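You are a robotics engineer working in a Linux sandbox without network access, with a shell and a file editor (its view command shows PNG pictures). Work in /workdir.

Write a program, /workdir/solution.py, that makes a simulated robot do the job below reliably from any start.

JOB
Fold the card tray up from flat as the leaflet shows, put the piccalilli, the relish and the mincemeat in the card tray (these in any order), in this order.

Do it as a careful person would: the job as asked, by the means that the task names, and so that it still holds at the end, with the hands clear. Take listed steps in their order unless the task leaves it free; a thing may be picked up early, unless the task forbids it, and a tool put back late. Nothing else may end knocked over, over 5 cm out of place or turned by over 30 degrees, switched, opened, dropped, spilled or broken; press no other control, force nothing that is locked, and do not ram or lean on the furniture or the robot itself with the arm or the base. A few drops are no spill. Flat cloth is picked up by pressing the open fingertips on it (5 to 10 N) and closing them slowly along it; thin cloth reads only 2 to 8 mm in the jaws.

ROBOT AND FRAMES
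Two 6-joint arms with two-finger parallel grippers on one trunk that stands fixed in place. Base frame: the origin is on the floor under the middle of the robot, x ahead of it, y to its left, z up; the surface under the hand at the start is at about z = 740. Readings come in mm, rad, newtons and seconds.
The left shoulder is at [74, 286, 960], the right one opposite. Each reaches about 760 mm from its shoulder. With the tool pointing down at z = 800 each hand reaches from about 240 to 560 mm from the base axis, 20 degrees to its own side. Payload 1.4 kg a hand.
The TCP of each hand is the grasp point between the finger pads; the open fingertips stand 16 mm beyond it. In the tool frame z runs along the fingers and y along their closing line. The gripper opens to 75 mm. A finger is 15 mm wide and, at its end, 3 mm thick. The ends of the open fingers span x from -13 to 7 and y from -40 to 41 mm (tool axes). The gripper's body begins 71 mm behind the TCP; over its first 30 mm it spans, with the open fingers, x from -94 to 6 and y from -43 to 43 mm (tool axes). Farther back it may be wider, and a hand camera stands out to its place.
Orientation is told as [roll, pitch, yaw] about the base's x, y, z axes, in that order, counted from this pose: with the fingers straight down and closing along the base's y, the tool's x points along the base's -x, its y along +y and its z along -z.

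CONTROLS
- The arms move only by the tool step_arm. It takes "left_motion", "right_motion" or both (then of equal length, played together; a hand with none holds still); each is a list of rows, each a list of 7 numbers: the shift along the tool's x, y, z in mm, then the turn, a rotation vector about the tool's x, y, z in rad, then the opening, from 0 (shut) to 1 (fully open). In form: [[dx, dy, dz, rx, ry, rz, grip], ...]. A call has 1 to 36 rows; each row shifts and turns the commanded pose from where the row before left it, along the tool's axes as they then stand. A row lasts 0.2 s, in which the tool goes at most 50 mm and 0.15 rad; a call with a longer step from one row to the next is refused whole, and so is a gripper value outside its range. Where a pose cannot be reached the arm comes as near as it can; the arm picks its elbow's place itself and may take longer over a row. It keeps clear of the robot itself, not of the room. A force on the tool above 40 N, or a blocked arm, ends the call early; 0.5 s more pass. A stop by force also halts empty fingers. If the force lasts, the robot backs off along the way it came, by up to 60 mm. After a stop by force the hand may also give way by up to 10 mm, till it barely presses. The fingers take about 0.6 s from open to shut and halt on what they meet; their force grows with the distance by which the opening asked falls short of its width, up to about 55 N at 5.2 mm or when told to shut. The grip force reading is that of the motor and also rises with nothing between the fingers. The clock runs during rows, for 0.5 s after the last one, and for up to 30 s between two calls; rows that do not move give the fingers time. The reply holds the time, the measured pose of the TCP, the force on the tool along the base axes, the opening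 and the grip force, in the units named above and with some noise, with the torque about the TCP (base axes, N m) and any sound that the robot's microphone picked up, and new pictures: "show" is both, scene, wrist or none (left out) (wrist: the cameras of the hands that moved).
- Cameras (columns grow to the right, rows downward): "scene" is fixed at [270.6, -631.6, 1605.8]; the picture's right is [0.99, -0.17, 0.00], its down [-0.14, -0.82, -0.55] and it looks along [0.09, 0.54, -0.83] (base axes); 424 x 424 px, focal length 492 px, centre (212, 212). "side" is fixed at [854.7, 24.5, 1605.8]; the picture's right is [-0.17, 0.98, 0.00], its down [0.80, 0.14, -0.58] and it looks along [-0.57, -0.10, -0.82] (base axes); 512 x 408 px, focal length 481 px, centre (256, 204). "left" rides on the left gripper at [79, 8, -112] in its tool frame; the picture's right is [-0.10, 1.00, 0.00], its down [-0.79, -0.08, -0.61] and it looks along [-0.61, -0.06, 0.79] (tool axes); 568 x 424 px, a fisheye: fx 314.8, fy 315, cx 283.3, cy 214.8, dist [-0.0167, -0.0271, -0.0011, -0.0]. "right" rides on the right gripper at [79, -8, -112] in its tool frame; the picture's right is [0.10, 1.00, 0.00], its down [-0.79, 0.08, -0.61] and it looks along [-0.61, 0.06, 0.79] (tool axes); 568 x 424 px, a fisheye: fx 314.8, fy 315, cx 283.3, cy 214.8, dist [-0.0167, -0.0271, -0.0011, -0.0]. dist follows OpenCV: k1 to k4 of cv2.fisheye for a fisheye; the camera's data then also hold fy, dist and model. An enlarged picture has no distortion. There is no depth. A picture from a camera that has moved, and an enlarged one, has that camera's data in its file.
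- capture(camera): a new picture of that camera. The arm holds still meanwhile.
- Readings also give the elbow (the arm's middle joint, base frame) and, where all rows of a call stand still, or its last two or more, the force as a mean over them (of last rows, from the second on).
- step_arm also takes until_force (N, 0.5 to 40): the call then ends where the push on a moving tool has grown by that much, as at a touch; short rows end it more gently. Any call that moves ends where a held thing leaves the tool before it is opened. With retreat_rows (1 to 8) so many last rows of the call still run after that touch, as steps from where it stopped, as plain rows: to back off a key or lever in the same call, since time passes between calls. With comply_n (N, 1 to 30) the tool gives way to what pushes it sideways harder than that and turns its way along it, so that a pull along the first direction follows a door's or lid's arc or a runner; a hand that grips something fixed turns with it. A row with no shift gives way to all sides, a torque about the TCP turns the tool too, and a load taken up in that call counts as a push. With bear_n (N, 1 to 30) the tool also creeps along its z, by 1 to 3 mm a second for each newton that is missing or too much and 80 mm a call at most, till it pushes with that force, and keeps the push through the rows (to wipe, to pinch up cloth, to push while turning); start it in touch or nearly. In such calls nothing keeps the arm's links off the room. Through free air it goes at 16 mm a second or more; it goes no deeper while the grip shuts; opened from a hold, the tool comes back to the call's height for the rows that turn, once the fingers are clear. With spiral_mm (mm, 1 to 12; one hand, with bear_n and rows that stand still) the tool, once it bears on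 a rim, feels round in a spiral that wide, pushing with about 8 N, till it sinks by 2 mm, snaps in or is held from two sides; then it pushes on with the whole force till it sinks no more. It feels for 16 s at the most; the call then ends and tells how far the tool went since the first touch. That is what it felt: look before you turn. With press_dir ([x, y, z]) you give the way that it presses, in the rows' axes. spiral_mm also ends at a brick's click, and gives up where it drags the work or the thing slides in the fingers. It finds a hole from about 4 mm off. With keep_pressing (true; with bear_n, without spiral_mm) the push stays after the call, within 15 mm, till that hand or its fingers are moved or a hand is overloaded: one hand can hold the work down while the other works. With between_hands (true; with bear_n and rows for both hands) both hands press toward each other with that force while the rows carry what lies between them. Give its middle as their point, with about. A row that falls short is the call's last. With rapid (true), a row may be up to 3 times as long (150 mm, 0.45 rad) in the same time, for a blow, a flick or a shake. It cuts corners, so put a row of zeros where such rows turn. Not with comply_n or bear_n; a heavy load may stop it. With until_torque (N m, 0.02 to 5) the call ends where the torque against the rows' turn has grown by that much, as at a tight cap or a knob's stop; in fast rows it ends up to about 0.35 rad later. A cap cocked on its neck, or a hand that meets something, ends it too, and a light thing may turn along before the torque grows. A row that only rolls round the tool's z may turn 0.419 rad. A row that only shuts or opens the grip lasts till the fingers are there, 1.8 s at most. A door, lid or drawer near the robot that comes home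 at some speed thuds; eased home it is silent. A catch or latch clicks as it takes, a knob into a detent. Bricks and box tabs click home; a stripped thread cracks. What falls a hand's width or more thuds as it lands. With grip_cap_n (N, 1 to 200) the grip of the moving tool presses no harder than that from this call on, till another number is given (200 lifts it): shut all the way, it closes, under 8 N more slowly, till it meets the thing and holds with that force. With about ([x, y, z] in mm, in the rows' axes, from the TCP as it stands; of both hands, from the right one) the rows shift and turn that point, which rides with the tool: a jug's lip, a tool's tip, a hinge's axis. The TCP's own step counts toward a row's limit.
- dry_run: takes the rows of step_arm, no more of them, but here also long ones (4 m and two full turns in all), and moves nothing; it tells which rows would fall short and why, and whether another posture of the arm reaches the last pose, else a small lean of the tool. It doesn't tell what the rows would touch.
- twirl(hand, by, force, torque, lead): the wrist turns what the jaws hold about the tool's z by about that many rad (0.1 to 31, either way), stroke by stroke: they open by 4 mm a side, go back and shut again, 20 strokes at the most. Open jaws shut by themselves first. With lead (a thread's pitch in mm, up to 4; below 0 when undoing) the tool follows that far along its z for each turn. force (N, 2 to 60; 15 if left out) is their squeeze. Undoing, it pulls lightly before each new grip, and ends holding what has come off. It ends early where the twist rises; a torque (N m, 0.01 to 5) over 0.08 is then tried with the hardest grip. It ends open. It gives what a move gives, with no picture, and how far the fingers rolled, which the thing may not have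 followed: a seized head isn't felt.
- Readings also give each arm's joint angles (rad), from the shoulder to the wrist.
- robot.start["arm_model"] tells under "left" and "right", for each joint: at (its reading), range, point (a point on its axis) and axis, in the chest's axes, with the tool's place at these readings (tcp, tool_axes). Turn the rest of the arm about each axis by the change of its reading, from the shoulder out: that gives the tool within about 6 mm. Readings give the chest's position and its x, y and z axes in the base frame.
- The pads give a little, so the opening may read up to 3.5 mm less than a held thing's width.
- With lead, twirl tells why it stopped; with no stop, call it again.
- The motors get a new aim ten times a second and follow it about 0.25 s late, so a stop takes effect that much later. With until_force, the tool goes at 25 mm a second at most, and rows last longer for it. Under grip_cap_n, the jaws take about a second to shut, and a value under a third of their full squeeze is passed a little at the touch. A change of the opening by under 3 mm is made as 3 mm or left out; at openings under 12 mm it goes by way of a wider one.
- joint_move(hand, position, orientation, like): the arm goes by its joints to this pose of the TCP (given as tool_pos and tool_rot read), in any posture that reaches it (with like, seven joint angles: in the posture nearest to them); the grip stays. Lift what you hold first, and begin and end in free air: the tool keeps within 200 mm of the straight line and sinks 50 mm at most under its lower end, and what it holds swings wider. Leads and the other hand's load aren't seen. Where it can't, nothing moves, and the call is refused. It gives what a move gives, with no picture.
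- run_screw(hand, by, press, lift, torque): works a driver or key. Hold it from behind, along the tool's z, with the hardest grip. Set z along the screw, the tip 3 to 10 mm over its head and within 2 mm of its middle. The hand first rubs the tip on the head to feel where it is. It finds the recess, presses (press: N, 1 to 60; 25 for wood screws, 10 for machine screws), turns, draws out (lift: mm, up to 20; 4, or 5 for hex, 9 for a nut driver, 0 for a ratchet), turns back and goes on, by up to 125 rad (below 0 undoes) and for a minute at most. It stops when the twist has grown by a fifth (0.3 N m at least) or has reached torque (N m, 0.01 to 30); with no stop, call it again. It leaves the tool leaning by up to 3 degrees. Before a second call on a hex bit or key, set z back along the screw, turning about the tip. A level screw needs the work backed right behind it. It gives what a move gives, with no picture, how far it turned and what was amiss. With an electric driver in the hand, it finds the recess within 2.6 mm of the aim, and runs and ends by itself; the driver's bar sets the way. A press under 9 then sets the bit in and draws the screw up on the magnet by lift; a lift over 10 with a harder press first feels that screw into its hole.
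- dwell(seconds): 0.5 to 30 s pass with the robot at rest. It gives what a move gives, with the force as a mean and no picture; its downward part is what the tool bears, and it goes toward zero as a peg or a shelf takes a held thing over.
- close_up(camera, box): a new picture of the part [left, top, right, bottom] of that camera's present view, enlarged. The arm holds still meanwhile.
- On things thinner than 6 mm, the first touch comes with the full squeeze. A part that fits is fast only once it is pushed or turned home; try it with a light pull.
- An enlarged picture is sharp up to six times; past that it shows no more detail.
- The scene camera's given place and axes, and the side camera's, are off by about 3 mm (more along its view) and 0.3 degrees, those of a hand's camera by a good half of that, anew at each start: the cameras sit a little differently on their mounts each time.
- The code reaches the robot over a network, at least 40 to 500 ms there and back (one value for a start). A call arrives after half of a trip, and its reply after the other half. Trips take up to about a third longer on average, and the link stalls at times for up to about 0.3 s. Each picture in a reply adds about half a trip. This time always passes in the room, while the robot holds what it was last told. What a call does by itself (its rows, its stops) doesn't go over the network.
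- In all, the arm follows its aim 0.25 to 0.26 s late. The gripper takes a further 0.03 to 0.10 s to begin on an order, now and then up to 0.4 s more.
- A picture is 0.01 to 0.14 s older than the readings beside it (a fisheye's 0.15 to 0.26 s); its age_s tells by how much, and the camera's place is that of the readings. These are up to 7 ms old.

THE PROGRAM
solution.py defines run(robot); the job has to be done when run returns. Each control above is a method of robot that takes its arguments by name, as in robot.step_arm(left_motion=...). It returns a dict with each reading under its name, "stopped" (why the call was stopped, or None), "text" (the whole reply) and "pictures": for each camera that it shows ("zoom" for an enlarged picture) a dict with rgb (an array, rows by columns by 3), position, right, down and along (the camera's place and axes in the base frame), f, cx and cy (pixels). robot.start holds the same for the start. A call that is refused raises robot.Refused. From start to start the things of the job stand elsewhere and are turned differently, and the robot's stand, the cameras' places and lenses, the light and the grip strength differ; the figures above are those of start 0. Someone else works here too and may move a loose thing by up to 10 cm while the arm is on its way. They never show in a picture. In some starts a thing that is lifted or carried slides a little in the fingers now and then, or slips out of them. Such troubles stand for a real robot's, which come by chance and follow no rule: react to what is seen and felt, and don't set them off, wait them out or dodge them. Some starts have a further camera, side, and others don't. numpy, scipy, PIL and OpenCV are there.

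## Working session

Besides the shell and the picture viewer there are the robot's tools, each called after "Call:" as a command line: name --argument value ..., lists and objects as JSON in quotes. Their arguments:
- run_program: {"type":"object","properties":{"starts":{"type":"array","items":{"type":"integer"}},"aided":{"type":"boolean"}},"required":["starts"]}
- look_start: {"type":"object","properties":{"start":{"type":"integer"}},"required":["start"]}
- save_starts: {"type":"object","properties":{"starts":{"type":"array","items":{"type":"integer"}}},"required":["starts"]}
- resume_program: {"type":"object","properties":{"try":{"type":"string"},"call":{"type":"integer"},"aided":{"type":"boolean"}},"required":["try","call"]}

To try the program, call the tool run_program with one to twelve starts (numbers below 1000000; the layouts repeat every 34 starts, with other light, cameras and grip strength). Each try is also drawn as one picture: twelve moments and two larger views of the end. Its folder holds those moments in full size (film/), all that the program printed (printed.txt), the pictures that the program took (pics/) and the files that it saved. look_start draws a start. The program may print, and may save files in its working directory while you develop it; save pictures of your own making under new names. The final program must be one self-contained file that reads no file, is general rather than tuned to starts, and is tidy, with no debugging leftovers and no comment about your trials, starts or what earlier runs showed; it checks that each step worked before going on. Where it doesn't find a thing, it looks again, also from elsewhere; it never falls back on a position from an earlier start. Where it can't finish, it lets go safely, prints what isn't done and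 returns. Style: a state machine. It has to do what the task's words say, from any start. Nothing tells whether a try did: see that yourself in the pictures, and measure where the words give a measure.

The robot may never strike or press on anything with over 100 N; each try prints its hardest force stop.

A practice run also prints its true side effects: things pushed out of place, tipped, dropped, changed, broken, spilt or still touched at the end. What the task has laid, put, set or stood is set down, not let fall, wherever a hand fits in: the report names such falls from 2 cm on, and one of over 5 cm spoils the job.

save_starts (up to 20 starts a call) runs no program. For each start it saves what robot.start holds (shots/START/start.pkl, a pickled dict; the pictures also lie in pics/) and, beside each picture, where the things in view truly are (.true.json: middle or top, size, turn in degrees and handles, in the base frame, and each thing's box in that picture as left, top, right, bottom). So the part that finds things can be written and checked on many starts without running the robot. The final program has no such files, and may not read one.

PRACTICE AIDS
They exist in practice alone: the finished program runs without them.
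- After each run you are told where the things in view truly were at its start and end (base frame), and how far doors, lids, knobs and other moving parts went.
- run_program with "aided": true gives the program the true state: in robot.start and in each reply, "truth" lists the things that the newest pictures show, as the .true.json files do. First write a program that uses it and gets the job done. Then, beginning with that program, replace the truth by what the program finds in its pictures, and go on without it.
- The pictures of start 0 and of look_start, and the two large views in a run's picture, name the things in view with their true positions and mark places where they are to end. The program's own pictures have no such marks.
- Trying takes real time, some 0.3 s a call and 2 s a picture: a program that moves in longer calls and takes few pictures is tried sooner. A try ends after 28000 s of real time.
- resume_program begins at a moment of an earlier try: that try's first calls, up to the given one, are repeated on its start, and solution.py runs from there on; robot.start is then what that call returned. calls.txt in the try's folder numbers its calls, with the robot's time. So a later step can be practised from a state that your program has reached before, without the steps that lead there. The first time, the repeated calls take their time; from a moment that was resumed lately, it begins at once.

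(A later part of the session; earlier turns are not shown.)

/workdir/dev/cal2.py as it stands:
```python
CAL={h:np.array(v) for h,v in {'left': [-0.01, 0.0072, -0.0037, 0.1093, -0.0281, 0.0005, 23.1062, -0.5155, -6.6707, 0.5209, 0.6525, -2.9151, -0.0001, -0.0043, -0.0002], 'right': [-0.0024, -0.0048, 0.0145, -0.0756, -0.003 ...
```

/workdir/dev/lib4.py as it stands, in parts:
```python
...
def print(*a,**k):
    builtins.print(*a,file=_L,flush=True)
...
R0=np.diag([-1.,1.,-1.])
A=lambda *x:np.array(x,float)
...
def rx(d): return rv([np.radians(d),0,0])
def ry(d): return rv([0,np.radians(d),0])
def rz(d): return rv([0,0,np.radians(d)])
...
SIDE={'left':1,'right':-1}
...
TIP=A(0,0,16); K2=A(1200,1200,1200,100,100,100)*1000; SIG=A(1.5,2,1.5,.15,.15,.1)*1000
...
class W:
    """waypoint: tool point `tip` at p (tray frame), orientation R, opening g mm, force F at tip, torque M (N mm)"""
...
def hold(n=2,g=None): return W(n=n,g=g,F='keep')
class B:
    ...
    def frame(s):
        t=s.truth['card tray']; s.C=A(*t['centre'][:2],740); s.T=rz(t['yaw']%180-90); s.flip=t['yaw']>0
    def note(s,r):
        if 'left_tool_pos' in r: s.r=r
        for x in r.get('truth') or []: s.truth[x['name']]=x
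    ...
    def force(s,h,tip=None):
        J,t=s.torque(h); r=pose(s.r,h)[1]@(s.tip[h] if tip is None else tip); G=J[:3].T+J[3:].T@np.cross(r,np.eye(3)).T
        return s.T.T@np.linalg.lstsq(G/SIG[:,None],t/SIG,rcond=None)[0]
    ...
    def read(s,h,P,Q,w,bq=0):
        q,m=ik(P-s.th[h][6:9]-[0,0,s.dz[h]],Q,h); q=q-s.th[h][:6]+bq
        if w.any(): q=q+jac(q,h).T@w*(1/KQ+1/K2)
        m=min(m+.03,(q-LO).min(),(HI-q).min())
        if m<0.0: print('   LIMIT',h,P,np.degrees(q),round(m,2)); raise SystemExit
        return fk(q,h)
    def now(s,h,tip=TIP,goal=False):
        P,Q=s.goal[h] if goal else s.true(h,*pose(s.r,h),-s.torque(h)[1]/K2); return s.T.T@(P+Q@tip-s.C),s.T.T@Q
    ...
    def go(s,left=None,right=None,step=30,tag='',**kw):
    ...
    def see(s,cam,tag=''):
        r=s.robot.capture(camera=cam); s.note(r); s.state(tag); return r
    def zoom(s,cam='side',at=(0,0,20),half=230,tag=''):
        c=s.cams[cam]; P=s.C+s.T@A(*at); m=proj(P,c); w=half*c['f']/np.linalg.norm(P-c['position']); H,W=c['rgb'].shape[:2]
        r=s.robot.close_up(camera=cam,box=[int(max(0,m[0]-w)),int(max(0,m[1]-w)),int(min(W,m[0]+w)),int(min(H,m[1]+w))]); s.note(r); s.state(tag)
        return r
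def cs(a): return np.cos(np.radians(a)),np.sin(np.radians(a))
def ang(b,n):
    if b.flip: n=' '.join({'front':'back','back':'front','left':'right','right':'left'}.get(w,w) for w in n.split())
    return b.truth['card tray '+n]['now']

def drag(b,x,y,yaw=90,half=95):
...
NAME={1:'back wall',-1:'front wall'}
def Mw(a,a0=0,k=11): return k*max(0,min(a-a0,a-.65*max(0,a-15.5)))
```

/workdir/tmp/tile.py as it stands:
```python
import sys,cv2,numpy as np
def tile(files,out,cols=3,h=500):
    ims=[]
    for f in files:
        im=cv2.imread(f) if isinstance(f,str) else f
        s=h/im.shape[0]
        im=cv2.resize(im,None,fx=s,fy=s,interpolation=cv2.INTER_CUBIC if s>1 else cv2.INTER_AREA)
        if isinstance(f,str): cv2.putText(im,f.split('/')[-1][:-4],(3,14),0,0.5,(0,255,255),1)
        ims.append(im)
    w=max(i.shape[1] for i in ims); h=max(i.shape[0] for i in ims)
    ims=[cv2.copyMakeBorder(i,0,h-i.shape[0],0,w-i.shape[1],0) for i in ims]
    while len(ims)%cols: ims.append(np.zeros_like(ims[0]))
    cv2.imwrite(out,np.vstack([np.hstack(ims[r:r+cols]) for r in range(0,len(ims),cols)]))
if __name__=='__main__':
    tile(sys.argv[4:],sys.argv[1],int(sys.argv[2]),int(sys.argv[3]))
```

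Call:
resume_program --try "030_start2" --call 15 --aided true

```text
start 2: the program ran to its end; ended at 112 s after 42 calls; force stops 1, the hardest at 40 N; side effects: fete tray is still touched; picture: runs/031_start2/film.png
truly, at the start (base frame, mm): card tray middle [433.0, -54.0, 741.0], turned 94.0 degrees; piccalilli middle [446.0, 307.0, 775.0], turned -116.0 degrees; card tray inside top [429.0, -54.0, 743.0], turned 94.0 degrees; relish middle [494.0, -391.0, 775.0], turned -99.0 degrees; mincemeat middle [315.0, -364.0, 775.0], turned -59.0 degrees; card tray right back ear middle [345.0, 75.0, 741.0], turned to -0.0 degrees (shut 90.0, open 0.0); card tray back wall middle [353.0, -60.0, 741.0], turned to -0.0 degrees (shut 90.0, open 0.0); card tray right outer wall middle [424.0, 83.0, 741.0], turned to 0.0 degrees (shut 90.0, open 0.0); card tray right wall top middle [422.0, 110.0, 741.0], turned to -0.0 degrees (shut 90.0, open 0.0); card tray right inner wall middle [420.0, 137.0, 741.0], turned to -0.0 degrees (shut 90.0, open 0.0); card tray left back ear middle [363.0, -194.0, 741.0], turned to 0.0 degrees (shut 90.0, open 0.0); card tray left inner wall middle [446.0, -245.0, 741.0], turned to -0.0 degrees (shut 90.0, open 0.0); card tray right front ear middle [503.0, 85.0, 741.0], turned to 0.0 degrees (shut 90.0, open 0.0); card tray left wall top middle [445.0, -219.0, 741.0], turned to -0.0 degrees (shut 90.0, open 0.0); card tray left outer wall middle [443.0, -191.0, 741.0], turned to 0.0 degrees (shut 90.0, open 0.0); card tray front wall middle [514.0, -49.0, 741.0], turned to -0.0 degrees (shut 90.0, open 0.0)
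truly, at the end (base frame, mm): card tray middle [325.0, -25.0, 741.0], turned 53.0 degrees; piccalilli middle [446.0, 307.0, 775.0], turned -116.0 degrees; card tray inside top [322.0, -23.0, 743.0], turned 53.0 degrees; relish middle [494.0, -391.0, 775.0], turned -99.0 degrees; mincemeat middle [315.0, -364.0, 775.0], turned -59.0 degrees; card tray back wall middle [260.0, 23.0, 742.0], turned to 0.1 degrees (shut 90.0, open 0.0); card tray front wall middle [390.0, -73.0, 742.0], turned to 0.5 degrees (shut 90.0, open 0.0); card tray left front ear middle [309.0, -180.0, 742.0], turned to 0.0 degrees (shut 90.0, open 0.0); card tray left outer wall middle [243.0, -135.0, 742.0], turned to 0.0 degrees (shut 90.0, open 0.0); card tray left back ear middle [182.0, -86.0, 742.0], turned to 0.2 degrees (shut 90.0, open 0.0); card tray left wall top middle [227.0, -157.0, 742.0], turned to -0.0 degrees (shut 90.0, open 0.0); card tray right back ear middle [342.0, 130.0, 742.0], turned to 0.1 degrees (shut 90.0, open 0.0); card tray right outer wall middle [407.0, 86.0, 742.0], turned to 0.3 degrees (shut 90.0, open 0.0); card tray left inner wall middle [211.0, -179.0, 742.0], turned to -0.0 degrees (shut 90.0, open 0.0); card tray right wall top middle [423.0, 108.0, 742.0], turned to 0.0 degrees (shut 90.0, open 0.0); card tray right front ear middle [469.0, 36.0, 742.0], turned to 0.0 degrees (shut 90.0, open 0.0)
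truly, parts that move: card tray right back ear turns from 90 (shut) to 0 (open) degrees: -0 at the start, -0 to 0.1 on the way, 0.1 at the end; card tray back wall turns from 90 (shut) to 0 (open) degrees: -0 at the start, -0 to 0.1 on the way, 0.1 at the end; card tray right outer wall turns from 90 (shut) to 0 (open) degrees: 0 at the start, 0 to 0.3 on the way, 0.3 at the end; card tray right wall top turns from 90 (shut) to 0 (open) degrees: -0 at the start, -0 to -0 on the way, 0 at the end; card tray right inner wall turns from 90 (shut) to 0 (open) degrees: -0 at the start, -0 to -0 on the way, -0 at the end; card tray left back ear turns from 90 (shut) to 0 (open) degrees: 0 at the start, 0 to 0.2 on the way, 0.2 at the end; card tray left inner wall turns from 90 (shut) to 0 (open) degrees: -0 at the start, -0 to -0 on the way, -0 at the end; card tray right front ear turns from 90 (shut) to 0 (open) degrees: 0 at the start, 0 to 0 on the way, 0 at the end
```

```bash
cd /workdir; d=$(ls -d runs/* | tail -1); cat $d/log.txt | cut -c1-200; tail -3 $d/printed.txt; python3 tmp/tile.py tmp/a.png 3 500 $(ls $d/pics/*zoom*.png | tail -3)
```

```text
  ==  bw=5 [-15.   1.   1.] 66.0 0
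H 10 t0 7 fol 0 dn 3 lean 0 a0 0.0 z0 0.9 [-13.4  -2.9  -1.7] (np.float64(4.4), -11, 4) (np.float64(6.7), -16, 3)
H 5 t0 7 fol 0 dn 3 lean 0 a0 0.2 z0 0.3 [-7.9 -2.  -0.3]
H 10 t0 3.5 fol 0.5 dn 3 lean 0 a0 0.7 z0 1.0 [-12.   -4.6  -3.1] (np.float64(4.2), -11, 3) (np.float64(7.4), -14, 4) (np.float64(7.7), -13, 4)
H 10 t0 16 fol 0 dn 3 lean 0 a0 0.0 z0 0.8 [-11.4  -3.9   0.3]
H 10 t0 7 fol 0 dn 14 lean 0 a0 0.7 z0 1.3 [-12.5   0.7 -13.6] (np.float64(3.5), -11, 4)
  TEXT ["left hand out of reach, approached as far as the arm can: row 10 (row 10: the arm would meet the robot's body; short by 15.0 mm and 0.052 rad)"]
```

View /workdir/tmp/a.png

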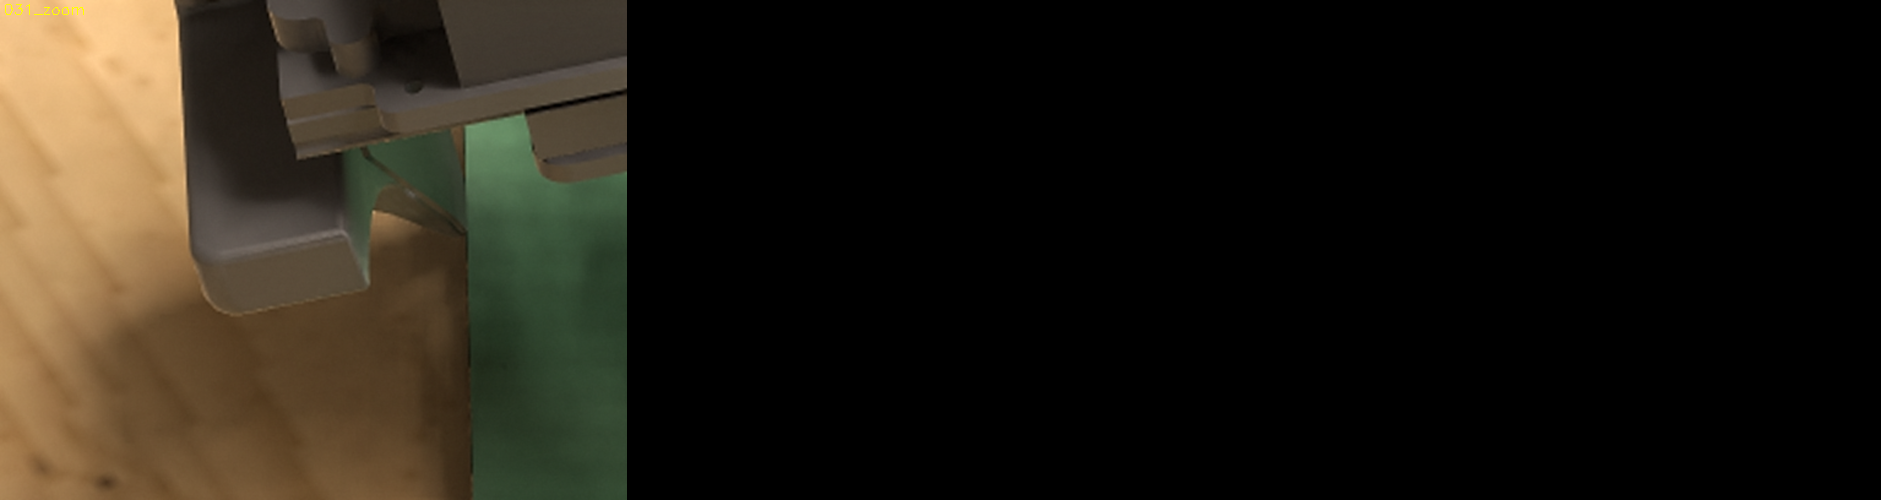

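```bash
cd /workdir
cat > dev/e17.py <<'E'
EE=lambda a:48.5*A(*cs(a))+3*A(cs(a)[1],-cs(a)[0])
def GG(b,f,hands=SIDE,**k): return b.go(**{h:f(h,SIDE[h]) for h in hands},**k)
def rnd(b,sg,cap=8,P=18,lean=6,YY=100,phs=(0,4,8,12,17,22,28,33)):
    b.frame(); a0=ang(b,NAME[sg]); xi=56.5+EE(a0)[0]+4-75
    RB={h:rx(-lean*s)@rz(-90*s)@R0 for h,s in SIDE.items()}; wd=lambda h:min(75,b.r[h+'_width']); zc={h:0 for h in SIDE}
    def at(h,s,ph,g,P,lift=0,n=4,z=0,w=None):
        w=wd(h) if w is None else w
        return W((sg*xi,YY*s,3+z+zc[h]+3*cs(max(ph,0))[1]),ry(-sg*ph)@RB[h],g,n,(7,-sg*s*w/2,16),(0,0,-P+lift),(0,-sg*lift*w,0))
    t=-3.5
    GG(b,lambda h,s:[at(h,s,t,75,0,n=1,z=60,w=75),at(h,s,t,75,0,z=6,n=3,w=75),at(h,s,t,75,P,-P/2,w=75),hold()],tag='touch')
    GG(b,lambda h,s:[hold(1,10),hold(7)],grip_cap_n=cap,tag='shut')
    for ph in phs:
        for h in SIDE: zc[h]+=np.clip((-b.force(h)[2]-P-2)/6,-1,1)
        GG(b,lambda h,s:[at(h,s,ph,10,P,2,n=3),hold(1)]); b.note(b.robot.capture(camera='right')); a=ang(b,NAME[sg])
        print('ph',ph,'a',a,'w',wd('left'),wd('right'),'gf',b.r['left_grip_force'],b.r['right_grip_force'],b.force('left'),b.force('right'),np.round(b.T.T@(b.truth['card tray']['centre']-b.C)))
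        if max(wd('left'),wd('right'))<25: break
    ws={h:wd(h) for h in SIDE}
    if a>70:
        xi=54; GG(b,lambda h,s:[at(h,s,0,10,0,z=3)]); GG(b,lambda h,s:[hold(1,60),hold(3),at(h,s,0,60,0,z=70)])
    elif max(ws.values())<25:
        GG(b,lambda h,s:[at(h,s,0,10,0,z=30),at(h,s,0,75,0,z=60)])
    else:
        GG(b,lambda h,s:[at(h,s,ph*.4,10,P/2,n=4),at(h,s,ph*.4,10,0,z=1,n=2),hold(1,75),hold(3),at(h,s,0,75,0,z=60)])
    b.see('right','released')
def pinch(b,sg,h,Yw,top,cap=30,wait=0):
    s=SIDE[h]; b.frame(); a0=ang(b,NAME[sg]); RW=lambda a:ry(sg*(90-a))@rz(-90*s)@R0
    w=min(75,max(30,EE(a0)[0]+22)); G=lambda *x,**k:b.go(**{h:list(x)},**k)
    inn=lambda z,n,F=None:W((sg*(56.5-9+min(0,EE(a0)[0]-3)),Yw,z),RW(90),w,n,(1,-sg*s*w/2,16),F)
    G(inn(70,1),inn(12,3),inn(5,3),hold())
    G(W((sg*58,Yw,5),RW(90),0,10,None,(0,0,-6)),hold(5),grip_cap_n=cap,tag='shut'); b.see(h,'pinched')
    def at(a,k=1,g=0):
        r=np.interp(a,[90,140],[3,9]); c,n=cs(a); return W((sg*(56.5+r*c+1.5*n),Yw,3+r*n-1.5*c),RW(a),g,4,None,(0,0,-9*k),(0,-sg*Mw(a,a0)*k,0))
    G(at((90+top)/2),at(top),hold()); b.note(b.robot.capture(camera=h)); print('a',top,'->',ang(b,NAME[sg]),'e',b.now(h)[0]-b.now(h,TIP,True)[0],b.r[h+'_wrist_force'],b.r[h+'_wrist_torque'],b.r[h+'_width'],b.r[h+'_grip_force'],b.truth['card tray']['tilt'])
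    if wait: b.robot.dwell(seconds=wait)
    G(at(90,0),hold(1,40),hold(3),W((sg*58,Yw,70),RW(90),40,3)); b.see(h,'released')
def run(robot):
    b=B(robot,CAL,(3,3)); drag(b,372,0,90)
    GG(b,lambda h,s:[W((40,150*s,90),rx(-6*s)@rz(-90*s)@R0)])
    for i in range(4):
        if ang(b,'back wall')<40: rnd(b,1)
    b.go(left=[W((-40,250,150))])
    if ang(b,'back wall')>30:
        for top,wait in((115,0),(135,0),(135,25),(152,0)): pinch(b,1,'right',-70,top,wait=wait)
    b.zoom()
E
cat dev/lib4.py dev/cal2.py dev/e17.py > solution.py
```

```text
(no output)
```

Call:
run_program --starts '[2]' --aided true

```text
start 2: the program ran to its end; ended at 111 s after 50 calls; force stops 0; side effects: none; picture: runs/032_start2/film.png
truly, at the start (base frame, mm): card tray middle [433.0, -54.0, 741.0], turned 94.0 degrees; piccalilli middle [446.0, 307.0, 775.0], turned -116.0 degrees; card tray inside top [429.0, -54.0, 743.0], turned 94.0 degrees; relish middle [494.0, -391.0, 775.0], turned -99.0 degrees; mincemeat middle [315.0, -364.0, 775.0], turned -59.0 degrees; card tray right back ear middle [345.0, 75.0, 741.0], turned to -0.0 degrees (shut 90.0, open 0.0); card tray back wall middle [353.0, -60.0, 741.0], turned to -0.0 degrees (shut 90.0, open 0.0); card tray right outer wall middle [424.0, 83.0, 741.0], turned to 0.0 degrees (shut 90.0, open 0.0); card tray right wall top middle [422.0, 110.0, 741.0], turned to -0.0 degrees (shut 90.0, open 0.0); card tray right inner wall middle [420.0, 137.0, 741.0], turned to -0.0 degrees (shut 90.0, open 0.0); card tray left back ear middle [363.0, -194.0, 741.0], turned to 0.0 degrees (shut 90.0, open 0.0); card tray left inner wall middle [446.0, -245.0, 741.0], turned to -0.0 degrees (shut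 90.0, open 0.0); card tray right front ear middle [503.0, 85.0, 741.0], turned to 0.0 degrees (shut 90.0, open 0.0); card tray left wall top middle [445.0, -219.0, 741.0], turned to -0.0 degrees (shut 90.0, open 0.0); card tray left outer wall middle [443.0, -191.0, 741.0], turned to 0.0 degrees (shut 90.0, open 0.0); card tray front wall middle [514.0, -49.0, 741.0], turned to -0.0 degrees (shut 90.0, open 0.0)
truly, at the end (base frame, mm): card tray middle [394.0, -6.0, 741.0], turned 93.0 degrees; piccalilli middle [446.0, 307.0, 775.0], turned -116.0 degrees; card tray inside top [390.0, -6.0, 743.0], turned 93.0 degrees; relish middle [494.0, -391.0, 775.0], turned -99.0 degrees; mincemeat middle [315.0, -364.0, 775.0], turned -59.0 degrees; card tray left outer wall middle [402.0, -143.0, 742.0], turned to 0.0 degrees (shut 90.0, open 0.0); card tray left front ear middle [481.0, -135.0, 742.0], turned to 0.0 degrees (shut 90.0, open 0.0); card tray left wall top middle [404.0, -170.0, 742.0], turned to -0.0 degrees (shut 90.0, open 0.0); card tray left inner wall middle [406.0, -197.0, 742.0], turned to -0.0 degrees (shut 90.0, open 0.0); card tray front wall middle [475.0, -1.0, 742.0], turned to 0.1 degrees (shut 90.0, open 0.0); card tray left back ear middle [323.0, -145.0, 742.0], turned to 0.0 degrees (shut 90.0, open 0.0); card tray back wall middle [314.0, -10.0, 742.0], turned to 0.1 degrees (shut 90.0, open 0.0); card tray right inner wall middle [383.0, 186.0, 742.0], turned to 0.0 degrees (shut 90.0, open 0.0); card tray right wall top middle [384.0, 159.0, 742.0], turned to 0.0 degrees (shut 90.0, open 0.0); card tray right outer wall middle [386.0, 132.0, 742.0], turned to 0.0 degrees (shut 90.0, open 0.0); card tray right back ear middle [307.0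, 124.0, 742.0], turned to 0.1 degrees (shut 90.0, open 0.0)
truly, parts that move: card tray right back ear turns from 90 (shut) to 0 (open) degrees: -0 at the start, -0 to 0.1 on the way, 0.1 at the end; card tray back wall turns from 90 (shut) to 0 (open) degrees: -0 at the start, -0 to 0.2 on the way, 0.1 at the end; card tray right outer wall turns from 90 (shut) to 0 (open) degrees: 0 at the start, 0 to 0 on the way, 0 at the end; card tray right wall top turns from 90 (shut) to 0 (open) degrees: -0 at the start, -0 to -0 on the way, 0 at the end; card tray right inner wall turns from 90 (shut) to 0 (open) degrees: -0 at the start, -0 to -0 on the way, 0 at the end; card tray left back ear turns from 90 (shut) to 0 (open) degrees: 0 at the start, 0 to 0 on the way, 0 at the end; card tray left inner wall turns from 90 (shut) to 0 (open) degrees: -0 at the start, -0 to -0 on the way, -0 at the end; card tray right front ear turns from 90 (shut) to 0 (open) degrees: 0 at the start, 0 to 0.1 on the way, 0.1 at the end
```

```bash
cd /workdir; d=$(ls -d runs/* | tail -1); grep -v "^dr" $d/log.txt | cut -c1-170; tail -3 $d/printed.txt
```

```text
touch left z 2.9 F 21.7 dz 3.1
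touch right z 2.6 F 22.7 dz 3.4
  == dragged  [-59.  52.   1.] 91.0 0
touch l p [ 35.2 103.9   2.2] e [ 1.2  3.9 -0.8] ea [ 1.4 -0.8 -0.1] F [ -3.2  -1.9 -27. ] w 74.2 gf 0.0 
touch r p [ 37.3 -98.8   3.1] e [3.3 1.2 0.1] ea [ 0.4 -1.2  0.1] F [ -3.    1.3 -30.6] w 74.2 gf 0.1 
shut l p [ 37.5 103.7   1.2] e [ 3.5  3.7 -1.8] ea [ 1.1 -0.8 -0.2] F [ -2.8  -0.4 -26.4] w 60.8 gf 10.7 
shut r p [ 37.1 -98.1   3.1] e [3.1 1.9 0.1] ea [ 0.7 -0.7  0.1] F [ -1.3   0.3 -29.5] w 67.0 gf 5.0 
ph 0 a 5.7 w 60.5 63.0 gf 9.7 7.5 [ -3.5  -0.  -17.4] [ -1.8  -1.6 -17.6] [ 3. -0.  1.]
ph 4 a 10.3 w 60.5 62.8 gf 8.7 5.8 [ -3.9   0.7 -13.8] [ -2.2  -1.5 -17.1] [ 3. -0.  1.]
ph 8 a 0.0 w 13.0 19.2 gf 0.1 0.3 [ -1.    1.  -15.9] [  4.1   0.9 -12. ] [ 7. -0.  1.]
  TEXT ['the left forearm leant on something, up to 5 N']
  == released  [ 7. -0.  1.] 92.0 0
touch l p [ 33.6 103.5   2.2] e [-0.4  3.5 -0.8] ea [ 1.4 -0.6  0.1] F [ -3.9  -0.7 -27.9] w 74.0 gf 0.1 
touch r p [ 38.9 -97.2   3.1] e [4.9 2.8 0.1] ea [ 0.5 -1.1 -0.1] F [ -2.9   0.5 -31. ] w 73.8 gf 0.0 
shut l p [ 38.6 102.6   1. ] e [ 4.6  2.6 -2. ] ea [ 0.8 -1.1  0. ] F [ -4.    1.1 -27.2] w 62.8 gf 9.9 
shut r p [ 37.  -95.9   3. ] e [3.  4.1 0. ] ea [ 0.9 -0.6  0.1] F [ -1.7  -0.2 -30.1] w 63.5 gf 6.9 
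ph 0 a 6.0 w 62.5 60.2 gf 8.5 6.9 [ -3.4   1.  -16.6] [ -2.   -1.3 -18.2] [ 3. -0.  1.]
ph 4 a 10.9 w 62.2 60.0 gf 7.5 6.5 [ -3.3   1.3 -15.9] [ -2.9  -1.  -16.9] [ 3. -0.  1.]
ph 8 a 0.0 w 16.0 18.0 gf 0.1 0.0 [  1.7   0.1 -12.4] [  1.1   1.  -14.5] [ 5. -0.  1.]
  == released  [ 5. -0.  1.] 92.0 0
touch l p [ 32.8 102.9   2.5] e [-1.2  2.9 -0.5] ea [ 1.1 -0.2  0. ] F [ -2.2  -2.3 -27.9] w 74.5 gf 0.0 
touch r p [ 36.3 -97.4   1.9] e [ 2.3  2.6 -1.1] ea [ 0.3 -0.8 -0. ] F [ -1.5   1.7 -30.2] w 74.2 gf 0.1 
shut l p [ 38.7 102.1   1.2] e [ 4.7  2.1 -1.8] ea [ 0.7 -1.3 -0.1] F [ -4.7  -0.5 -27.1] w 62.2 gf 8.8 
shut r p [ 35.8 -96.5   2.7] e [ 1.8  3.5 -0.3] ea [ 1.1 -0.5  0. ] F [ -1.4  -0.3 -30.9] w 64.2 gf 10.7 
ph 0 a 5.4 w 62.0 64.0 gf 7.4 9.6 [ -3.1   1.1 -16. ] [ -3.2  -1.4 -18. ] [ 4. -0.  1.]
ph 4 a 9.8 w 62.0 63.8 gf 6.3 8.3 [ -3.    1.  -16.1] [ -2.2  -0.9 -17.9] [ 4. -0.  1.]
ph 8 a 0.0 w 16.0 20.0 gf 0.0 0.6 [  1.2   0.7 -11.3] [ -1.6  -2.1 -14.9] [ 8. -0.  1.]
  == released  [ 8. -0.  1.] 93.0 0
touch l p [ 34.4 102.2   2.2] e [ 0.4  2.2 -0.8] ea [ 1.  -0.6  0.1] F [ -5.2  -0.3 -28.1] w 74.5 gf 0.1 
touch r p [ 35.8 -98.2   2.2] e [ 1.8  1.8 -0.8] ea [ 0.4 -0.8 -0. ] F [ -0.8   0.6 -30.3] w 74.2 gf 0.0 
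shut l p [ 37.  102.6   1.2] e [ 3.   2.6 -1.8] ea [ 0.8 -0.8  0. ] F [ -2.2  -0.1 -25.8] w 62.2 gf 10.6 
shut r p [ 36.3 -98.3   2.2] e [ 2.3  1.7 -0.8] ea [ 0.3 -0.5  0. ] F [ -1.3   0.8 -30.4] w 65.0 gf 7.2 
ph 0 a 5.9 w 61.5 64.5 gf 7.4 4.9 [ -3.1   0.9 -17.3] [ -2.7  -1.3 -18.7] [ 3. -0.  1.]
ph 4 a 10.3 w 61.2 61.2 gf 6.0 5.9 [ -3.4   0.3 -15.8] [ -3.7  -0.7 -17.6] [ 3. -0.  1.]
ph 8 a 0.1 w 40.0 41.0 gf 0.1 0.1 [ -2.6   2.  -12.8] [  1.6   1.3 -14.1] [ 4. -0.  2.]
ph 12 a 0.1 w 10.5 10.0 gf 0.0 0.2 [ -3.    1.7 -14.5] [ -3.1  -1.  -12. ] [ 6. -0.  1.]
  == released  [ 4. -0.  1.] 93.0 0
  ==   [ 4. -0.  1.] 93.0 0
```

```bash
cd /workdir; head -8 runs/032_start2/calls.txt; python3 - <<'E'
s=open('dev/e17.py').read()
s=s.replace("b=B(robot,CAL,(3,3)); drag(b,372,0,90)","b=B(robot,CAL,(3.1,3.4)); b.frame()").replace("for i in range(4):\n        if ang(b,'back wall')<40: rnd(b,1)","for cap in(14,20,14,10):\n        if ang(b,'back wall')<40: rnd(b,1,cap if ang(b,'back wall')<10 else 8,P=19,phs=(0,4,6,8,11,15,20,25,29,33))")
s=s.replace("xi=56.5+EE(a0)[0]+4-75","xi=56.5+EE(a0)[0]+3-75").replace("(-b.force(h)[2]-P-2)/6","(-b.force(h)[2]-P-(8 if ph==0 else -1))/6").replace(",tag='touch')",")").replace(",tag='shut')\n    for",")\n    for")
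open('dev/e17.py','w').write(s)
E
cat dev/lib4.py dev/cal2.py dev/e17.py > solution.py
```

```text
1 4.3 s step_arm
2 8.2 s step_arm
3 10.3 s step_arm
4 12.4 s step_arm
5 12.7 s capture
6 16.9 s step_arm
7 20.2 s step_arm
8 27.5 s step_arm
```

Call:
resume_program --try "032_start2" --call 5 --aided true

```text
start 2: the program ran to its end; ended at 117 s after 54 calls; force stops 0; side effects: none; picture: runs/033_start2/film.png
truly, at the start (base frame, mm): card tray middle [433.0, -54.0, 741.0], turned 94.0 degrees; piccalilli middle [446.0, 307.0, 775.0], turned -116.0 degrees; card tray inside top [429.0, -54.0, 743.0], turned 94.0 degrees; relish middle [494.0, -391.0, 775.0], turned -99.0 degrees; mincemeat middle [315.0, -364.0, 775.0], turned -59.0 degrees; card tray right back ear middle [345.0, 75.0, 741.0], turned to -0.0 degrees (shut 90.0, open 0.0); card tray back wall middle [353.0, -60.0, 741.0], turned to -0.0 degrees (shut 90.0, open 0.0); card tray right outer wall middle [424.0, 83.0, 741.0], turned to 0.0 degrees (shut 90.0, open 0.0); card tray right wall top middle [422.0, 110.0, 741.0], turned to -0.0 degrees (shut 90.0, open 0.0); card tray right inner wall middle [420.0, 137.0, 741.0], turned to -0.0 degrees (shut 90.0, open 0.0); card tray left back ear middle [363.0, -194.0, 741.0], turned to 0.0 degrees (shut 90.0, open 0.0); card tray left inner wall middle [446.0, -245.0, 741.0], turned to -0.0 degrees (shut 90.0, open 0.0); card tray right front ear middle [503.0, 85.0, 741.0], turned to 0.0 degrees (shut 90.0, open 0.0); card tray left wall top middle [445.0, -219.0, 741.0], turned to -0.0 degrees (shut 90.0, open 0.0); card tray left outer wall middle [443.0, -191.0, 741.0], turned to 0.0 degrees (shut 90.0,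 open 0.0); card tray front wall middle [514.0, -49.0, 741.0], turned to -0.0 degrees (shut 90.0, open 0.0)
truly, at the end (base frame, mm): card tray middle [368.0, -7.0, 741.0], turned 95.0 degrees; piccalilli middle [446.0, 307.0, 775.0], turned -116.0 degrees; card tray inside top [364.0, -8.0, 743.0], turned 95.0 degrees; relish middle [494.0, -391.0, 775.0], turned -99.0 degrees; mincemeat middle [315.0, -364.0, 775.0], turned -59.0 degrees; card tray left outer wall middle [380.0, -144.0, 742.0], turned to 0.0 degrees (shut 90.0, open 0.0); card tray left front ear middle [459.0, -134.0, 742.0], turned to 0.0 degrees (shut 90.0, open 0.0); card tray left wall top middle [383.0, -171.0, 742.0], turned to 0.0 degrees (shut 90.0, open 0.0); card tray left inner wall middle [386.0, -198.0, 742.0], turned to -0.0 degrees (shut 90.0, open 0.0); card tray front wall middle [448.0, 0.0, 742.0], turned to 0.0 degrees (shut 90.0, open 0.0); card tray left back ear middle [301.0, -149.0, 742.0], turned to 0.0 degrees (shut 90.0, open 0.0); card tray back wall middle [287.0, -15.0, 742.0], turned to 0.2 degrees (shut 90.0, open 0.0); card tray right inner wall middle [350.0, 184.0, 742.0], turned to 0.0 degrees (shut 90.0, open 0.0); card tray right wall top middle [352.0, 157.0, 742.0], turned to 0.0 degrees (shut 90.0, open 0.0); card tray right outer wall middle [355.0, 130.0, 742.0], turned to 0.0 degrees (shut 90.0, open 0.0); card tray right back ear middle [276.0, 119.0, 742.0], turned to 0.1 degrees (shut 90.0, open 0.0)
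truly, parts that move: card tray right back ear turns from 90 (shut) to 0 (open) degrees: -0 at the start, -0 to 0.1 on the way, 0.1 at the end; card tray back wall turns from 90 (shut) to 0 (open) degrees: -0 at the start, -0 to 0.2 on the way, 0.2 at the end; card tray right outer wall turns from 90 (shut) to 0 (open) degrees: 0 at the start, 0 to 0 on the way, 0 at the end; card tray right wall top turns from 90 (shut) to 0 (open) degrees: -0 at the start, -0 to -0 on the way, 0 at the end; card tray right inner wall turns from 90 (shut) to 0 (open) degrees: -0 at the start, -0 to -0 on the way, 0 at the end; card tray left back ear turns from 90 (shut) to 0 (open) degrees: 0 at the start, 0 to 0 on the way, 0 at the end; card tray left inner wall turns from 90 (shut) to 0 (open) degrees: -0 at the start, -0 to -0 on the way, -0 at the end; card tray right front ear turns from 90 (shut) to 0 (open) degrees: 0 at the start, 0 to 0.2 on the way, 0.2 at the end
```

```bash
cd /workdir; d=$(ls -d runs/* | tail -1); grep -v "^dr" $d/log.txt | cut -c1-170; tail -3 $d/printed.txt
```

```text
ph 0 a 5.7 w 63.2 60.5 gf 11.1 13.0 [ -2.1   0.3 -16.2] [ -2.3  -1.3 -17.2] [ 3. -0.  1.]
ph 4 a 9.8 w 56.2 45.2 gf 5.7 9.0 [ -1.4  -1.6 -12.4] [ -1.6   0.5 -10.9] [ 2. -0.  1.]
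  TEXT ['the right forearm leant on something, up to 7 N']
ph 6 a 0.0 w 19.0 10.8 gf 0.0 0.0 [  3.1  -4.3 -11.4] [-1.4  3.3 -9.3] [ 4. -0.  2.]
  TEXT ['the right forearm leant on something, up to 7 N']
  == released  [ 3. -0.  1.] 92.0 0
  TEXT ['the right forearm leant on something, up to 5 N']
ph 0 a 6.8 w 53.8 51.0 gf 7.5 7.9 [ -0.1  -1.8 -15.8] [  0.7   0.  -15.2] [ 2. -0.  1.]
ph 4 a 10.8 w 44.5 44.2 gf 15.4 15.7 [ -5.6   0.5 -13.7] [ -6.   -1.1 -11. ] [ 2. -0.  1.]
 l p [ 51.5 102.1   2.1] e [18.5  2.1 -0. ] ea [ 0.7 -3.9 -0.2] F [ 0.9 -1.5 -1.8] w 31.0 gf 0.1 stopped in row 4 (right hand): the held thing left the tool;
 r p [ 59.4 -92.    2.4] e [26.4  8.   0.1] ea [ 1.8 -5.2  0.6] F [-0.2  0.9 -1. ] w 31.2 gf 0.0 stopped in row 4 (right hand): the held thing left the tool;
ph 6 a -0.0 w 31.0 31.2 gf 0.1 0.0 [ 0.9 -1.5 -1.8] [-0.2  0.9 -1. ] [ 2. -1.  1.]
ph 8 a 0.0 w 9.0 9.2 gf 0.1 0.1 [ -3.7  -1.7 -14.7] [ -4.    0.6 -10.7] [-1. -1.  2.]
  == released  [-8. -1.  1.] 94.0 0
  TEXT ['the right forearm leant on something, up to 4 N']
ph 0 a 5.4 w 63.8 65.0 gf 11.0 11.3 [ -2.9   0.1 -21. ] [  0.8   1.4 -19.9] [ 2. -0.  1.]
ph 4 a 10.2 w 63.5 64.8 gf 10.0 9.7 [ -2.5   1.  -18.7] [ -1.9  -1.1 -17.6] [ 2. -0.  1.]
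ph 6 a 12.4 w 63.5 64.5 gf 8.8 8.6 [ -3.    0.9 -17.7] [ -2.4  -0.9 -18. ] [ 2. -0.  1.]
ph 8 a 0.0 w 28.2 29.0 gf 0.2 0.6 [  3.5  -1.7 -12.2] [  1.4   0.6 -15.8] [ 3. -1.  1.]
ph 11 a 0.0 w 9.5 10.2 gf 0.1 0.1 [ -2.2   0.6 -14. ] [ -4.1   0.5 -11.9] [ 4. -1.  1.]
  == released  [ 1. -0.  1.] 95.0 0
ph 0 a 5.2 w 63.5 64.0 gf 8.2 6.6 [ -1.8  -0.2 -20.5] [ -0.8  -0.8 -19.9] [ 2. -1.  1.]
ph 4 a 9.5 w 63.2 56.2 gf 6.5 6.3 [ -2.    1.2 -18.4] [  0.9   0.7 -16.2] [ 2. -1.  1.]
ph 6 a 0.0 w 42.0 32.2 gf 0.1 0.1 [  1.7  -2.1 -15.7] [  1.    0.2 -15.9] [ 2. -1.  1.]
ph 8 a 0.0 w 10.2 10.0 gf 0.1 0.1 [ -1.6   0.4 -15.3] [ -0.6  -0.  -15. ] [ 3. -0.  1.]
  == released  [ 2. -0.  1.] 95.0 0
  ==   [ 2. -0.  1.] 95.0 0
```

```bash
cd /workdir
cat > dev/e18.py <<'E'
EE=lambda a:48.5*A(*cs(a))+3*A(cs(a)[1],-cs(a)[0])
class Pin:
    def __init__(k,b,sg,h,Y,lean): k.b,k.sg,k.h,k.s,k.Y=b,sg,h,SIDE[h],Y; k.R=rx(-lean*k.s)@rz(-90*k.s)@R0; k.zc=0; k.ph=0; k.P=19
    def w(k): return min(75,k.b.r[k.h+'_width'])
    def at(k,ph,g,P,lift=0,n=4,z=0,w=None):
        w=k.w() if w is None else w; sg=k.sg; k.ph=ph
        return W((sg*k.xi,k.Y,3+z+k.zc+3*cs(max(ph,0))[1]),ry(-sg*ph)@k.R,g,n,(7,-sg*k.s*w/2,16),(0,0,-P+lift),(0,-sg*lift*w,0))
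    def down(k,a,z=60):
        k.xi=56.5+EE(a)[0]+4-75; t=-3.3 if a<10 else 0; k.zc=0
        return [k.at(t,75,0,n=2,z=z,w=75),k.at(t,75,0,z=5,n=2,w=75),k.at(t,75,k.P-2,-8 if a<10 else 0,w=75),hold()]
    def go(k,ws,**kw): return k.b.go(**{k.h:ws},**kw)
    def grip(k,cap):
        k.go([hold(1,10),hold(7)],grip_cap_n=cap); k.xi=k.sg*k.b.now(k.h,A(7,-k.sg*k.s*k.w()/2,16))[0][0]
    def lift(k,ph): return [k.at(ph,10,k.P,3,n=4),hold(1)]
    def free(k):
        w=k.w(); k.go([hold(1,min(75,w+6)),hold(2)]); k.go([k.at(k.ph,min(75,w+6),0,z=5,n=3),hold(1,75),hold(2)])
def run(robot):
    b=B(robot,CAL,(3.1,3.4)); b.frame(); sg=1
    L=Pin(b,sg,'left',103,5); R=Pin(b,sg,'right',-103,20)
    def st(t):
        b.note(robot.capture(camera='right')); a=ang(b,NAME[sg]); print(t,'a',a,'ph',L.ph,R.ph,'w',L.w(),R.w(),'gf',b.r['left_grip_force'],b.r['right_grip_force'],b.force('left'),b.force('right'),np.round(b.T.T@(b.truth['card tray']['centre']-b.C)),b.truth['card tray']['yaw']); return a
    b.go(left=L.down(0),right=R.down(0)); L.grip(9); L.go(L.lift(1.5)); a=st('L')
    R.grip(10); st('Rg'); L.free(); st('Lf')
    for ph in(2,6,11): R.go(R.lift(ph)); a=st('R')
    A_,B_=L,R
    for it in range(3):
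        if a<15: break
        A_.go(A_.down(a,8)); A_.grip(11); st('g'); B_.free(); st('f')
        for ph in(6,12,18):
            A_.go(A_.lift(ph)); a=st(A_.h)
            if A_.w()<20: break
        if A_.w()<20: break
        A_,B_=B_,A_
    b.zoom()
E
cat dev/lib4.py dev/cal2.py dev/e18.py > solution.py
```

```text
(no output)
```

Call:
resume_program --try "032_start2" --call 5 --aided true

```text
start 2: the program ran to its end; ended at 47 s after 19 calls; force stops 0; side effects: none; picture: runs/034_start2/film.png
truly, at the start (base frame, mm): card tray middle [433.0, -54.0, 741.0], turned 94.0 degrees; piccalilli middle [446.0, 307.0, 775.0], turned -116.0 degrees; card tray inside top [429.0, -54.0, 743.0], turned 94.0 degrees; relish middle [494.0, -391.0, 775.0], turned -99.0 degrees; mincemeat middle [315.0, -364.0, 775.0], turned -59.0 degrees; card tray right back ear middle [345.0, 75.0, 741.0], turned to -0.0 degrees (shut 90.0, open 0.0); card tray back wall middle [353.0, -60.0, 741.0], turned to -0.0 degrees (shut 90.0, open 0.0); card tray right outer wall middle [424.0, 83.0, 741.0], turned to 0.0 degrees (shut 90.0, open 0.0); card tray right wall top middle [422.0, 110.0, 741.0], turned to -0.0 degrees (shut 90.0, open 0.0); card tray right inner wall middle [420.0, 137.0, 741.0], turned to -0.0 degrees (shut 90.0, open 0.0); card tray left back ear middle [363.0, -194.0, 741.0], turned to 0.0 degrees (shut 90.0, open 0.0); card tray left inner wall middle [446.0, -245.0, 741.0], turned to -0.0 degrees (shut 90.0, open 0.0); card tray right front ear middle [503.0, 85.0, 741.0], turned to 0.0 degrees (shut 90.0, open 0.0); card tray left wall top middle [445.0, -219.0, 741.0], turned to -0.0 degrees (shut 90.0, open 0.0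); card tray left outer wall middle [443.0, -191.0, 741.0], turned to 0.0 degrees (shut 90.0, open 0.0); card tray front wall middle [514.0, -49.0, 741.0], turned to -0.0 degrees (shut 90.0, open 0.0)
truly, at the end (base frame, mm): card tray middle [381.0, -9.0, 741.0], turned 95.0 degrees; piccalilli middle [446.0, 307.0, 775.0], turned -116.0 degrees; card tray inside top [377.0, -9.0, 743.0], turned 95.0 degrees; relish middle [494.0, -391.0, 775.0], turned -99.0 degrees; mincemeat middle [315.0, -364.0, 775.0], turned -59.0 degrees; card tray left front ear middle [471.0, -136.0, 742.0], turned to 0.0 degrees (shut 90.0, open 0.0); card tray right front ear middle [450.0, 132.0, 742.0], turned to 0.1 degrees (shut 90.0, open 0.0); card tray left outer wall middle [392.0, -146.0, 742.0], turned to 0.0 degrees (shut 90.0, open 0.0); card tray right outer wall middle [371.0, 128.0, 742.0], turned to 0.0 degrees (shut 90.0, open 0.0); card tray left wall top middle [395.0, -173.0, 742.0], turned to -0.0 degrees (shut 90.0, open 0.0); card tray right wall top middle [368.0, 156.0, 742.0], turned to 0.0 degrees (shut 90.0, open 0.0); card tray left inner wall middle [397.0, -200.0, 742.0], turned to -0.0 degrees (shut 90.0, open 0.0); card tray front wall middle [462.0, -2.0, 742.0], turned to 0.0 degrees (shut 90.0, open 0.0); card tray right inner wall middle [366.0, 182.0, 742.0], turned to 0.0 degrees (shut 90.0, open 0.0); card tray left back ear middle [313.0, -149.0, 742.0], turned to 0.0 degrees (shut 90.0, open 0.0); card tray right back ear middle [292.0, 119.0, 742.0], turned to 0.1 degrees (shut 90.0, open 0.0)
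truly, parts that move: card tray right back ear turns from 90 (shut) to 0 (open) degrees: -0 at the start, -0 to 0.1 on the way, 0.1 at the end; card tray back wall turns from 90 (shut) to 0 (open) degrees: -0 at the start, -0 to 0.2 on the way, 0.2 at the end; card tray right outer wall turns from 90 (shut) to 0 (open) degrees: 0 at the start, 0 to 0 on the way, 0 at the end; card tray right wall top turns from 90 (shut) to 0 (open) degrees: -0 at the start, -0 to -0 on the way, 0 at the end; card tray right inner wall turns from 90 (shut) to 0 (open) degrees: -0 at the start, -0 to -0 on the way, 0 at the end; card tray left back ear turns from 90 (shut) to 0 (open) degrees: 0 at the start, 0 to 0 on the way, 0 at the end; card tray left inner wall turns from 90 (shut) to 0 (open) degrees: -0 at the start, -0 to -0 on the way, -0 at the end; card tray right front ear turns from 90 (shut) to 0 (open) degrees: 0 at the start, 0 to 0.1 on the way, 0.1 at the end
```

```bash
cd /workdir; d=$(ls -d runs/* | tail -1); grep -v "^dr" $d/log.txt | cut -c1-170; tail -3 $d/printed.txt
```

```text
L a 5.0 ph 1.5 -3.3 w 64.5 74.0 gf 6.2 0.0 [  2.6  -1.7 -12.3] [ -2.3   0.1 -21.3] [ 2. -0.  1.] 91.0
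Rg a 0.7 ph 1.5 -3.3 w 30.5 61.8 gf 0.0 12.0 [ 3.6 -2.4 -9.5] [ -0.8   1.8 -21.3] [ 3. -0.  1.] 92.0
Lf a 0.6 ph 1.5 -3.3 w 75 61.8 gf 0.1 11.8 [-3.8  1.6  2. ] [ -1.    0.8 -20.4] [ 3. -0.  1.] 92.0
R a 4.8 ph 1.5 2 w 75 61.8 gf 0.2 12.0 [-2.8  1.5  1.6] [ -2.6  -1.4 -10. ] [ 3. -0.  1.] 92.0
R a 8.9 ph 1.5 6 w 75 61.5 gf 0.1 10.9 [-3.   1.1  1.8] [-2.7 -1.8 -9. ] [ 4. -0.  1.] 92.0
 r p [  42.9 -107.1   -0.6] e [-3.9 -4.1 -4.2] ea [-1.   1.5  0.3] F [-0.7 -0.2  0.5] w 38.0 gf 0.1 stopped in row 4 (right hand): the held thing left the tool;
R a 0.0 ph 1.5 11 w 75 38.0 gf 0.1 0.1 [ 0.1 -1.   1. ] [-0.7 -0.2  0.5] [10. -2.  1.] 94.0
  ==   [11. -3.  1.] 95.0 0
```

```bash
cd /workdir; python3 - <<'E'
s=open('dev/e18.py').read()
s=s[:s.index("def run(")]+'''
def run(robot):
    b=B(robot,CAL,(3.1,3.4)); b.frame(); sg=1
    b.go(left=[W((-40,250,150))]); h='right'; G=lambda *w,**k:b.go(right=list(w),**k)
    for cap,ph,n in((12,20,4),(12,26,5)):
        b.frame(); R=Pin(b,sg,'right',-60,0); R.P=21; a0=ang(b,'back wall')
        R.go(R.down(a0)); R.grip(cap); w=R.w()
        R.go([R.at(ph,10,R.P,3,n=n),hold(1)]); w1=R.w(); b.note(robot.capture(camera=h)); a=ang(b,'back wall')
        print('fast',cap,ph,'a0',a0,'a',a,'w',w,w1,b.force(h))
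        R.go([R.at(ph*.5,10,R.P/2),hold(1,75),hold(2),R.at(0,75,0,z=60)]); b.see(h,'rel')
    for cap,P,sgn in((5,12,1),(7,14,-1)):
        b.frame(); X=76*sgn; yi=-162-4+75; name='right %s ear'%('back' if sgn>0 else 'front')
        def at(ph,g,P,z=0,n=3,w=None):
            w=min(75,b.r['right_width']) if w is None else w
            return W((X,yi,3+z+3*cs(max(ph,0))[1]),rx(-ph)@R0,g,n,(1,w/2,16),(0,0,-P))
        G(at(-3.3,75,0,60,w=75),at(-3.3,75,0,5,w=75),at(-3.3,75,P,w=75),hold()); G(hold(1,10),hold(7),grip_cap_n=cap)
        yi=b.now(h,A(1,b.r['right_width']/2,16))[0][1]
        for ph in(2,6,10,15,20,26,32,38):
            G(at(ph,10,P),hold(1)); b.note(robot.capture(camera=h)); print('ear',ph,ang(b,name),b.r['right_width'],b.r['right_grip_force'],b.force(h))
            if b.r['right_width']<25: break
        G(hold(1,75),hold(3),at(10,75,0,70)); b.see(h,'rel')
'''
open('dev/e19.py','w').write(s)
E
cat dev/lib4.py dev/cal2.py dev/e19.py > solution.py
```

```text
(no output)
```

Call:
resume_program --try "032_start2" --call 5 --aided true

```text
start 2: the program ran to its end; ended at 100 s after 38 calls; force stops 0; side effects: none; picture: runs/035_start2/film.png
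truly, at the start (base frame, mm): card tray middle [433.0, -54.0, 741.0], turned 94.0 degrees; piccalilli middle [446.0, 307.0, 775.0], turned -116.0 degrees; card tray inside top [429.0, -54.0, 743.0], turned 94.0 degrees; relish middle [494.0, -391.0, 775.0], turned -99.0 degrees; mincemeat middle [315.0, -364.0, 775.0], turned -59.0 degrees; card tray right back ear middle [345.0, 75.0, 741.0], turned to -0.0 degrees (shut 90.0, open 0.0); card tray back wall middle [353.0, -60.0, 741.0], turned to -0.0 degrees (shut 90.0, open 0.0); card tray right outer wall middle [424.0, 83.0, 741.0], turned to 0.0 degrees (shut 90.0, open 0.0); card tray right wall top middle [422.0, 110.0, 741.0], turned to -0.0 degrees (shut 90.0, open 0.0); card tray right inner wall middle [420.0, 137.0, 741.0], turned to -0.0 degrees (shut 90.0, open 0.0); card tray left back ear middle [363.0, -194.0, 741.0], turned to 0.0 degrees (shut 90.0, open 0.0); card tray left inner wall middle [446.0, -245.0, 741.0], turned to -0.0 degrees (shut 90.0, open 0.0); card tray right front ear middle [503.0, 85.0, 741.0], turned to 0.0 degrees (shut 90.0, open 0.0); card tray left wall top middle [445.0, -219.0, 741.0], turned to -0.0 degrees (shut 90.0, open 0.0); card tray left outer wall middle [443.0, -191.0, 741.0], turned to 0.0 degrees (shut 90.0, open 0.0); card tray front wall middle [514.0, -49.0, 741.0], turned to -0.0 degrees (shut 90.0, open 0.0)
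truly, at the end (base frame, mm): card tray middle [376.0, -3.0, 741.0], turned 92.0 degrees; piccalilli middle [446.0, 307.0, 775.0], turned -116.0 degrees; card tray inside top [372.0, -3.0, 743.0], turned 92.0 degrees; relish middle [494.0, -391.0, 775.0], turned -99.0 degrees; mincemeat middle [315.0, -364.0, 775.0], turned -59.0 degrees; card tray left back ear middle [301.0, -140.0, 742.0], turned to 0.1 degrees (shut 90.0, open 0.0); card tray left outer wall middle [380.0, -141.0, 742.0], turned to 0.0 degrees (shut 90.0, open 0.0); card tray left wall top middle [381.0, -168.0, 742.0], turned to 0.0 degrees (shut 90.0, open 0.0); card tray back wall middle [295.0, -6.0, 742.0], turned to 0.0 degrees (shut 90.0, open 0.0); card tray left inner wall middle [382.0, -195.0, 742.0], turned to 0.0 degrees (shut 90.0, open 0.0); card tray right inner wall middle [369.0, 188.0, 742.0], turned to 0.0 degrees (shut 90.0, open 0.0); card tray left front ear middle [459.0, -135.0, 742.0], turned to 0.1 degrees (shut 90.0, open 0.0); card tray right wall top middle [370.0, 162.0, 742.0], turned to 0.0 degrees (shut 90.0, open 0.0); card tray right outer wall middle [371.0, 134.0, 742.0], turned to 0.0 degrees (shut 90.0, open 0.0); card tray right back ear middle [292.0, 129.0, 742.0], turned to 0.1 degrees (shut 90.0, open 0.0); card tray front wall middle [456.0, -1.0, 742.0], turned to 0.0 degrees (shut 90.0, open 0.0)
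truly, parts that move: card tray right back ear turns from 90 (shut) to 0 (open) degrees: -0 at the start, -0 to 0.1 on the way, 0.1 at the end; card tray back wall turns from 90 (shut) to 0 (open) degrees: -0 at the start, -0 to 0.2 on the way, 0 at the end; card tray right outer wall turns from 90 (shut) to 0 (open) degrees: 0 at the start, 0 to 0.1 on the way, 0 at the end; card tray right wall top turns from 90 (shut) to 0 (open) degrees: -0 at the start, -0 to -0 on the way, 0 at the end; card tray right inner wall turns from 90 (shut) to 0 (open) degrees: -0 at the start, -0 to -0 on the way, 0 at the end; card tray left back ear turns from 90 (shut) to 0 (open) degrees: 0 at the start, 0 to 5.1 on the way, 0.1 at the end; card tray left inner wall turns from 90 (shut) to 0 (open) degrees: -0 at the start, -0 to -0 on the way, 0 at the end; card tray right front ear turns from 90 (shut) to 0 (open) degrees: 0 at the start, 0 to 0.1 on the way, 0.1 at the end
```

```bash
cd /workdir; d=$(ls -d runs/* | tail -1); grep -v "^dr" $d/log.txt | cut -c1-170; tail -3 $d/printed.txt
```

```text
fast 12 20 a0 0.1 a 0.0 w 63.8 47.2 [  0.7   0.1 -16.9]
  == rel  [3. 1. 1.] 91.0 0
fast 12 26 a0 0.0 a 0.0 w 64.5 43.5 [  2.6  -0.  -16. ]
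  == rel  [ 2. -0.  1.] 91.0 0
ear 2 5.1 64.0 5.0 [ 4.3  1.7 -9.5]
ear 6 9.6 63.8 3.8 [ -3.7  -1.1 -11.4]
ear 10 0.1 46.8 0.1 [ 5.9  1.7 -8.4]
ear 15 0.1 13.0 0.1 [ 7.   2.9 -3.6]
  == rel  [1. 1. 2.] 91.0 0
ear 2 5.1 64.0 7.1 [ 4.3  0.7 -9.3]
ear 6 0.1 47.0 0.1 [-1.8 -0.6 -9.2]
ear 10 0.1 10.2 0.0 [ 3.2  2.4 -7.2]
  == rel  [0. 1. 1.] 92.0 0
```

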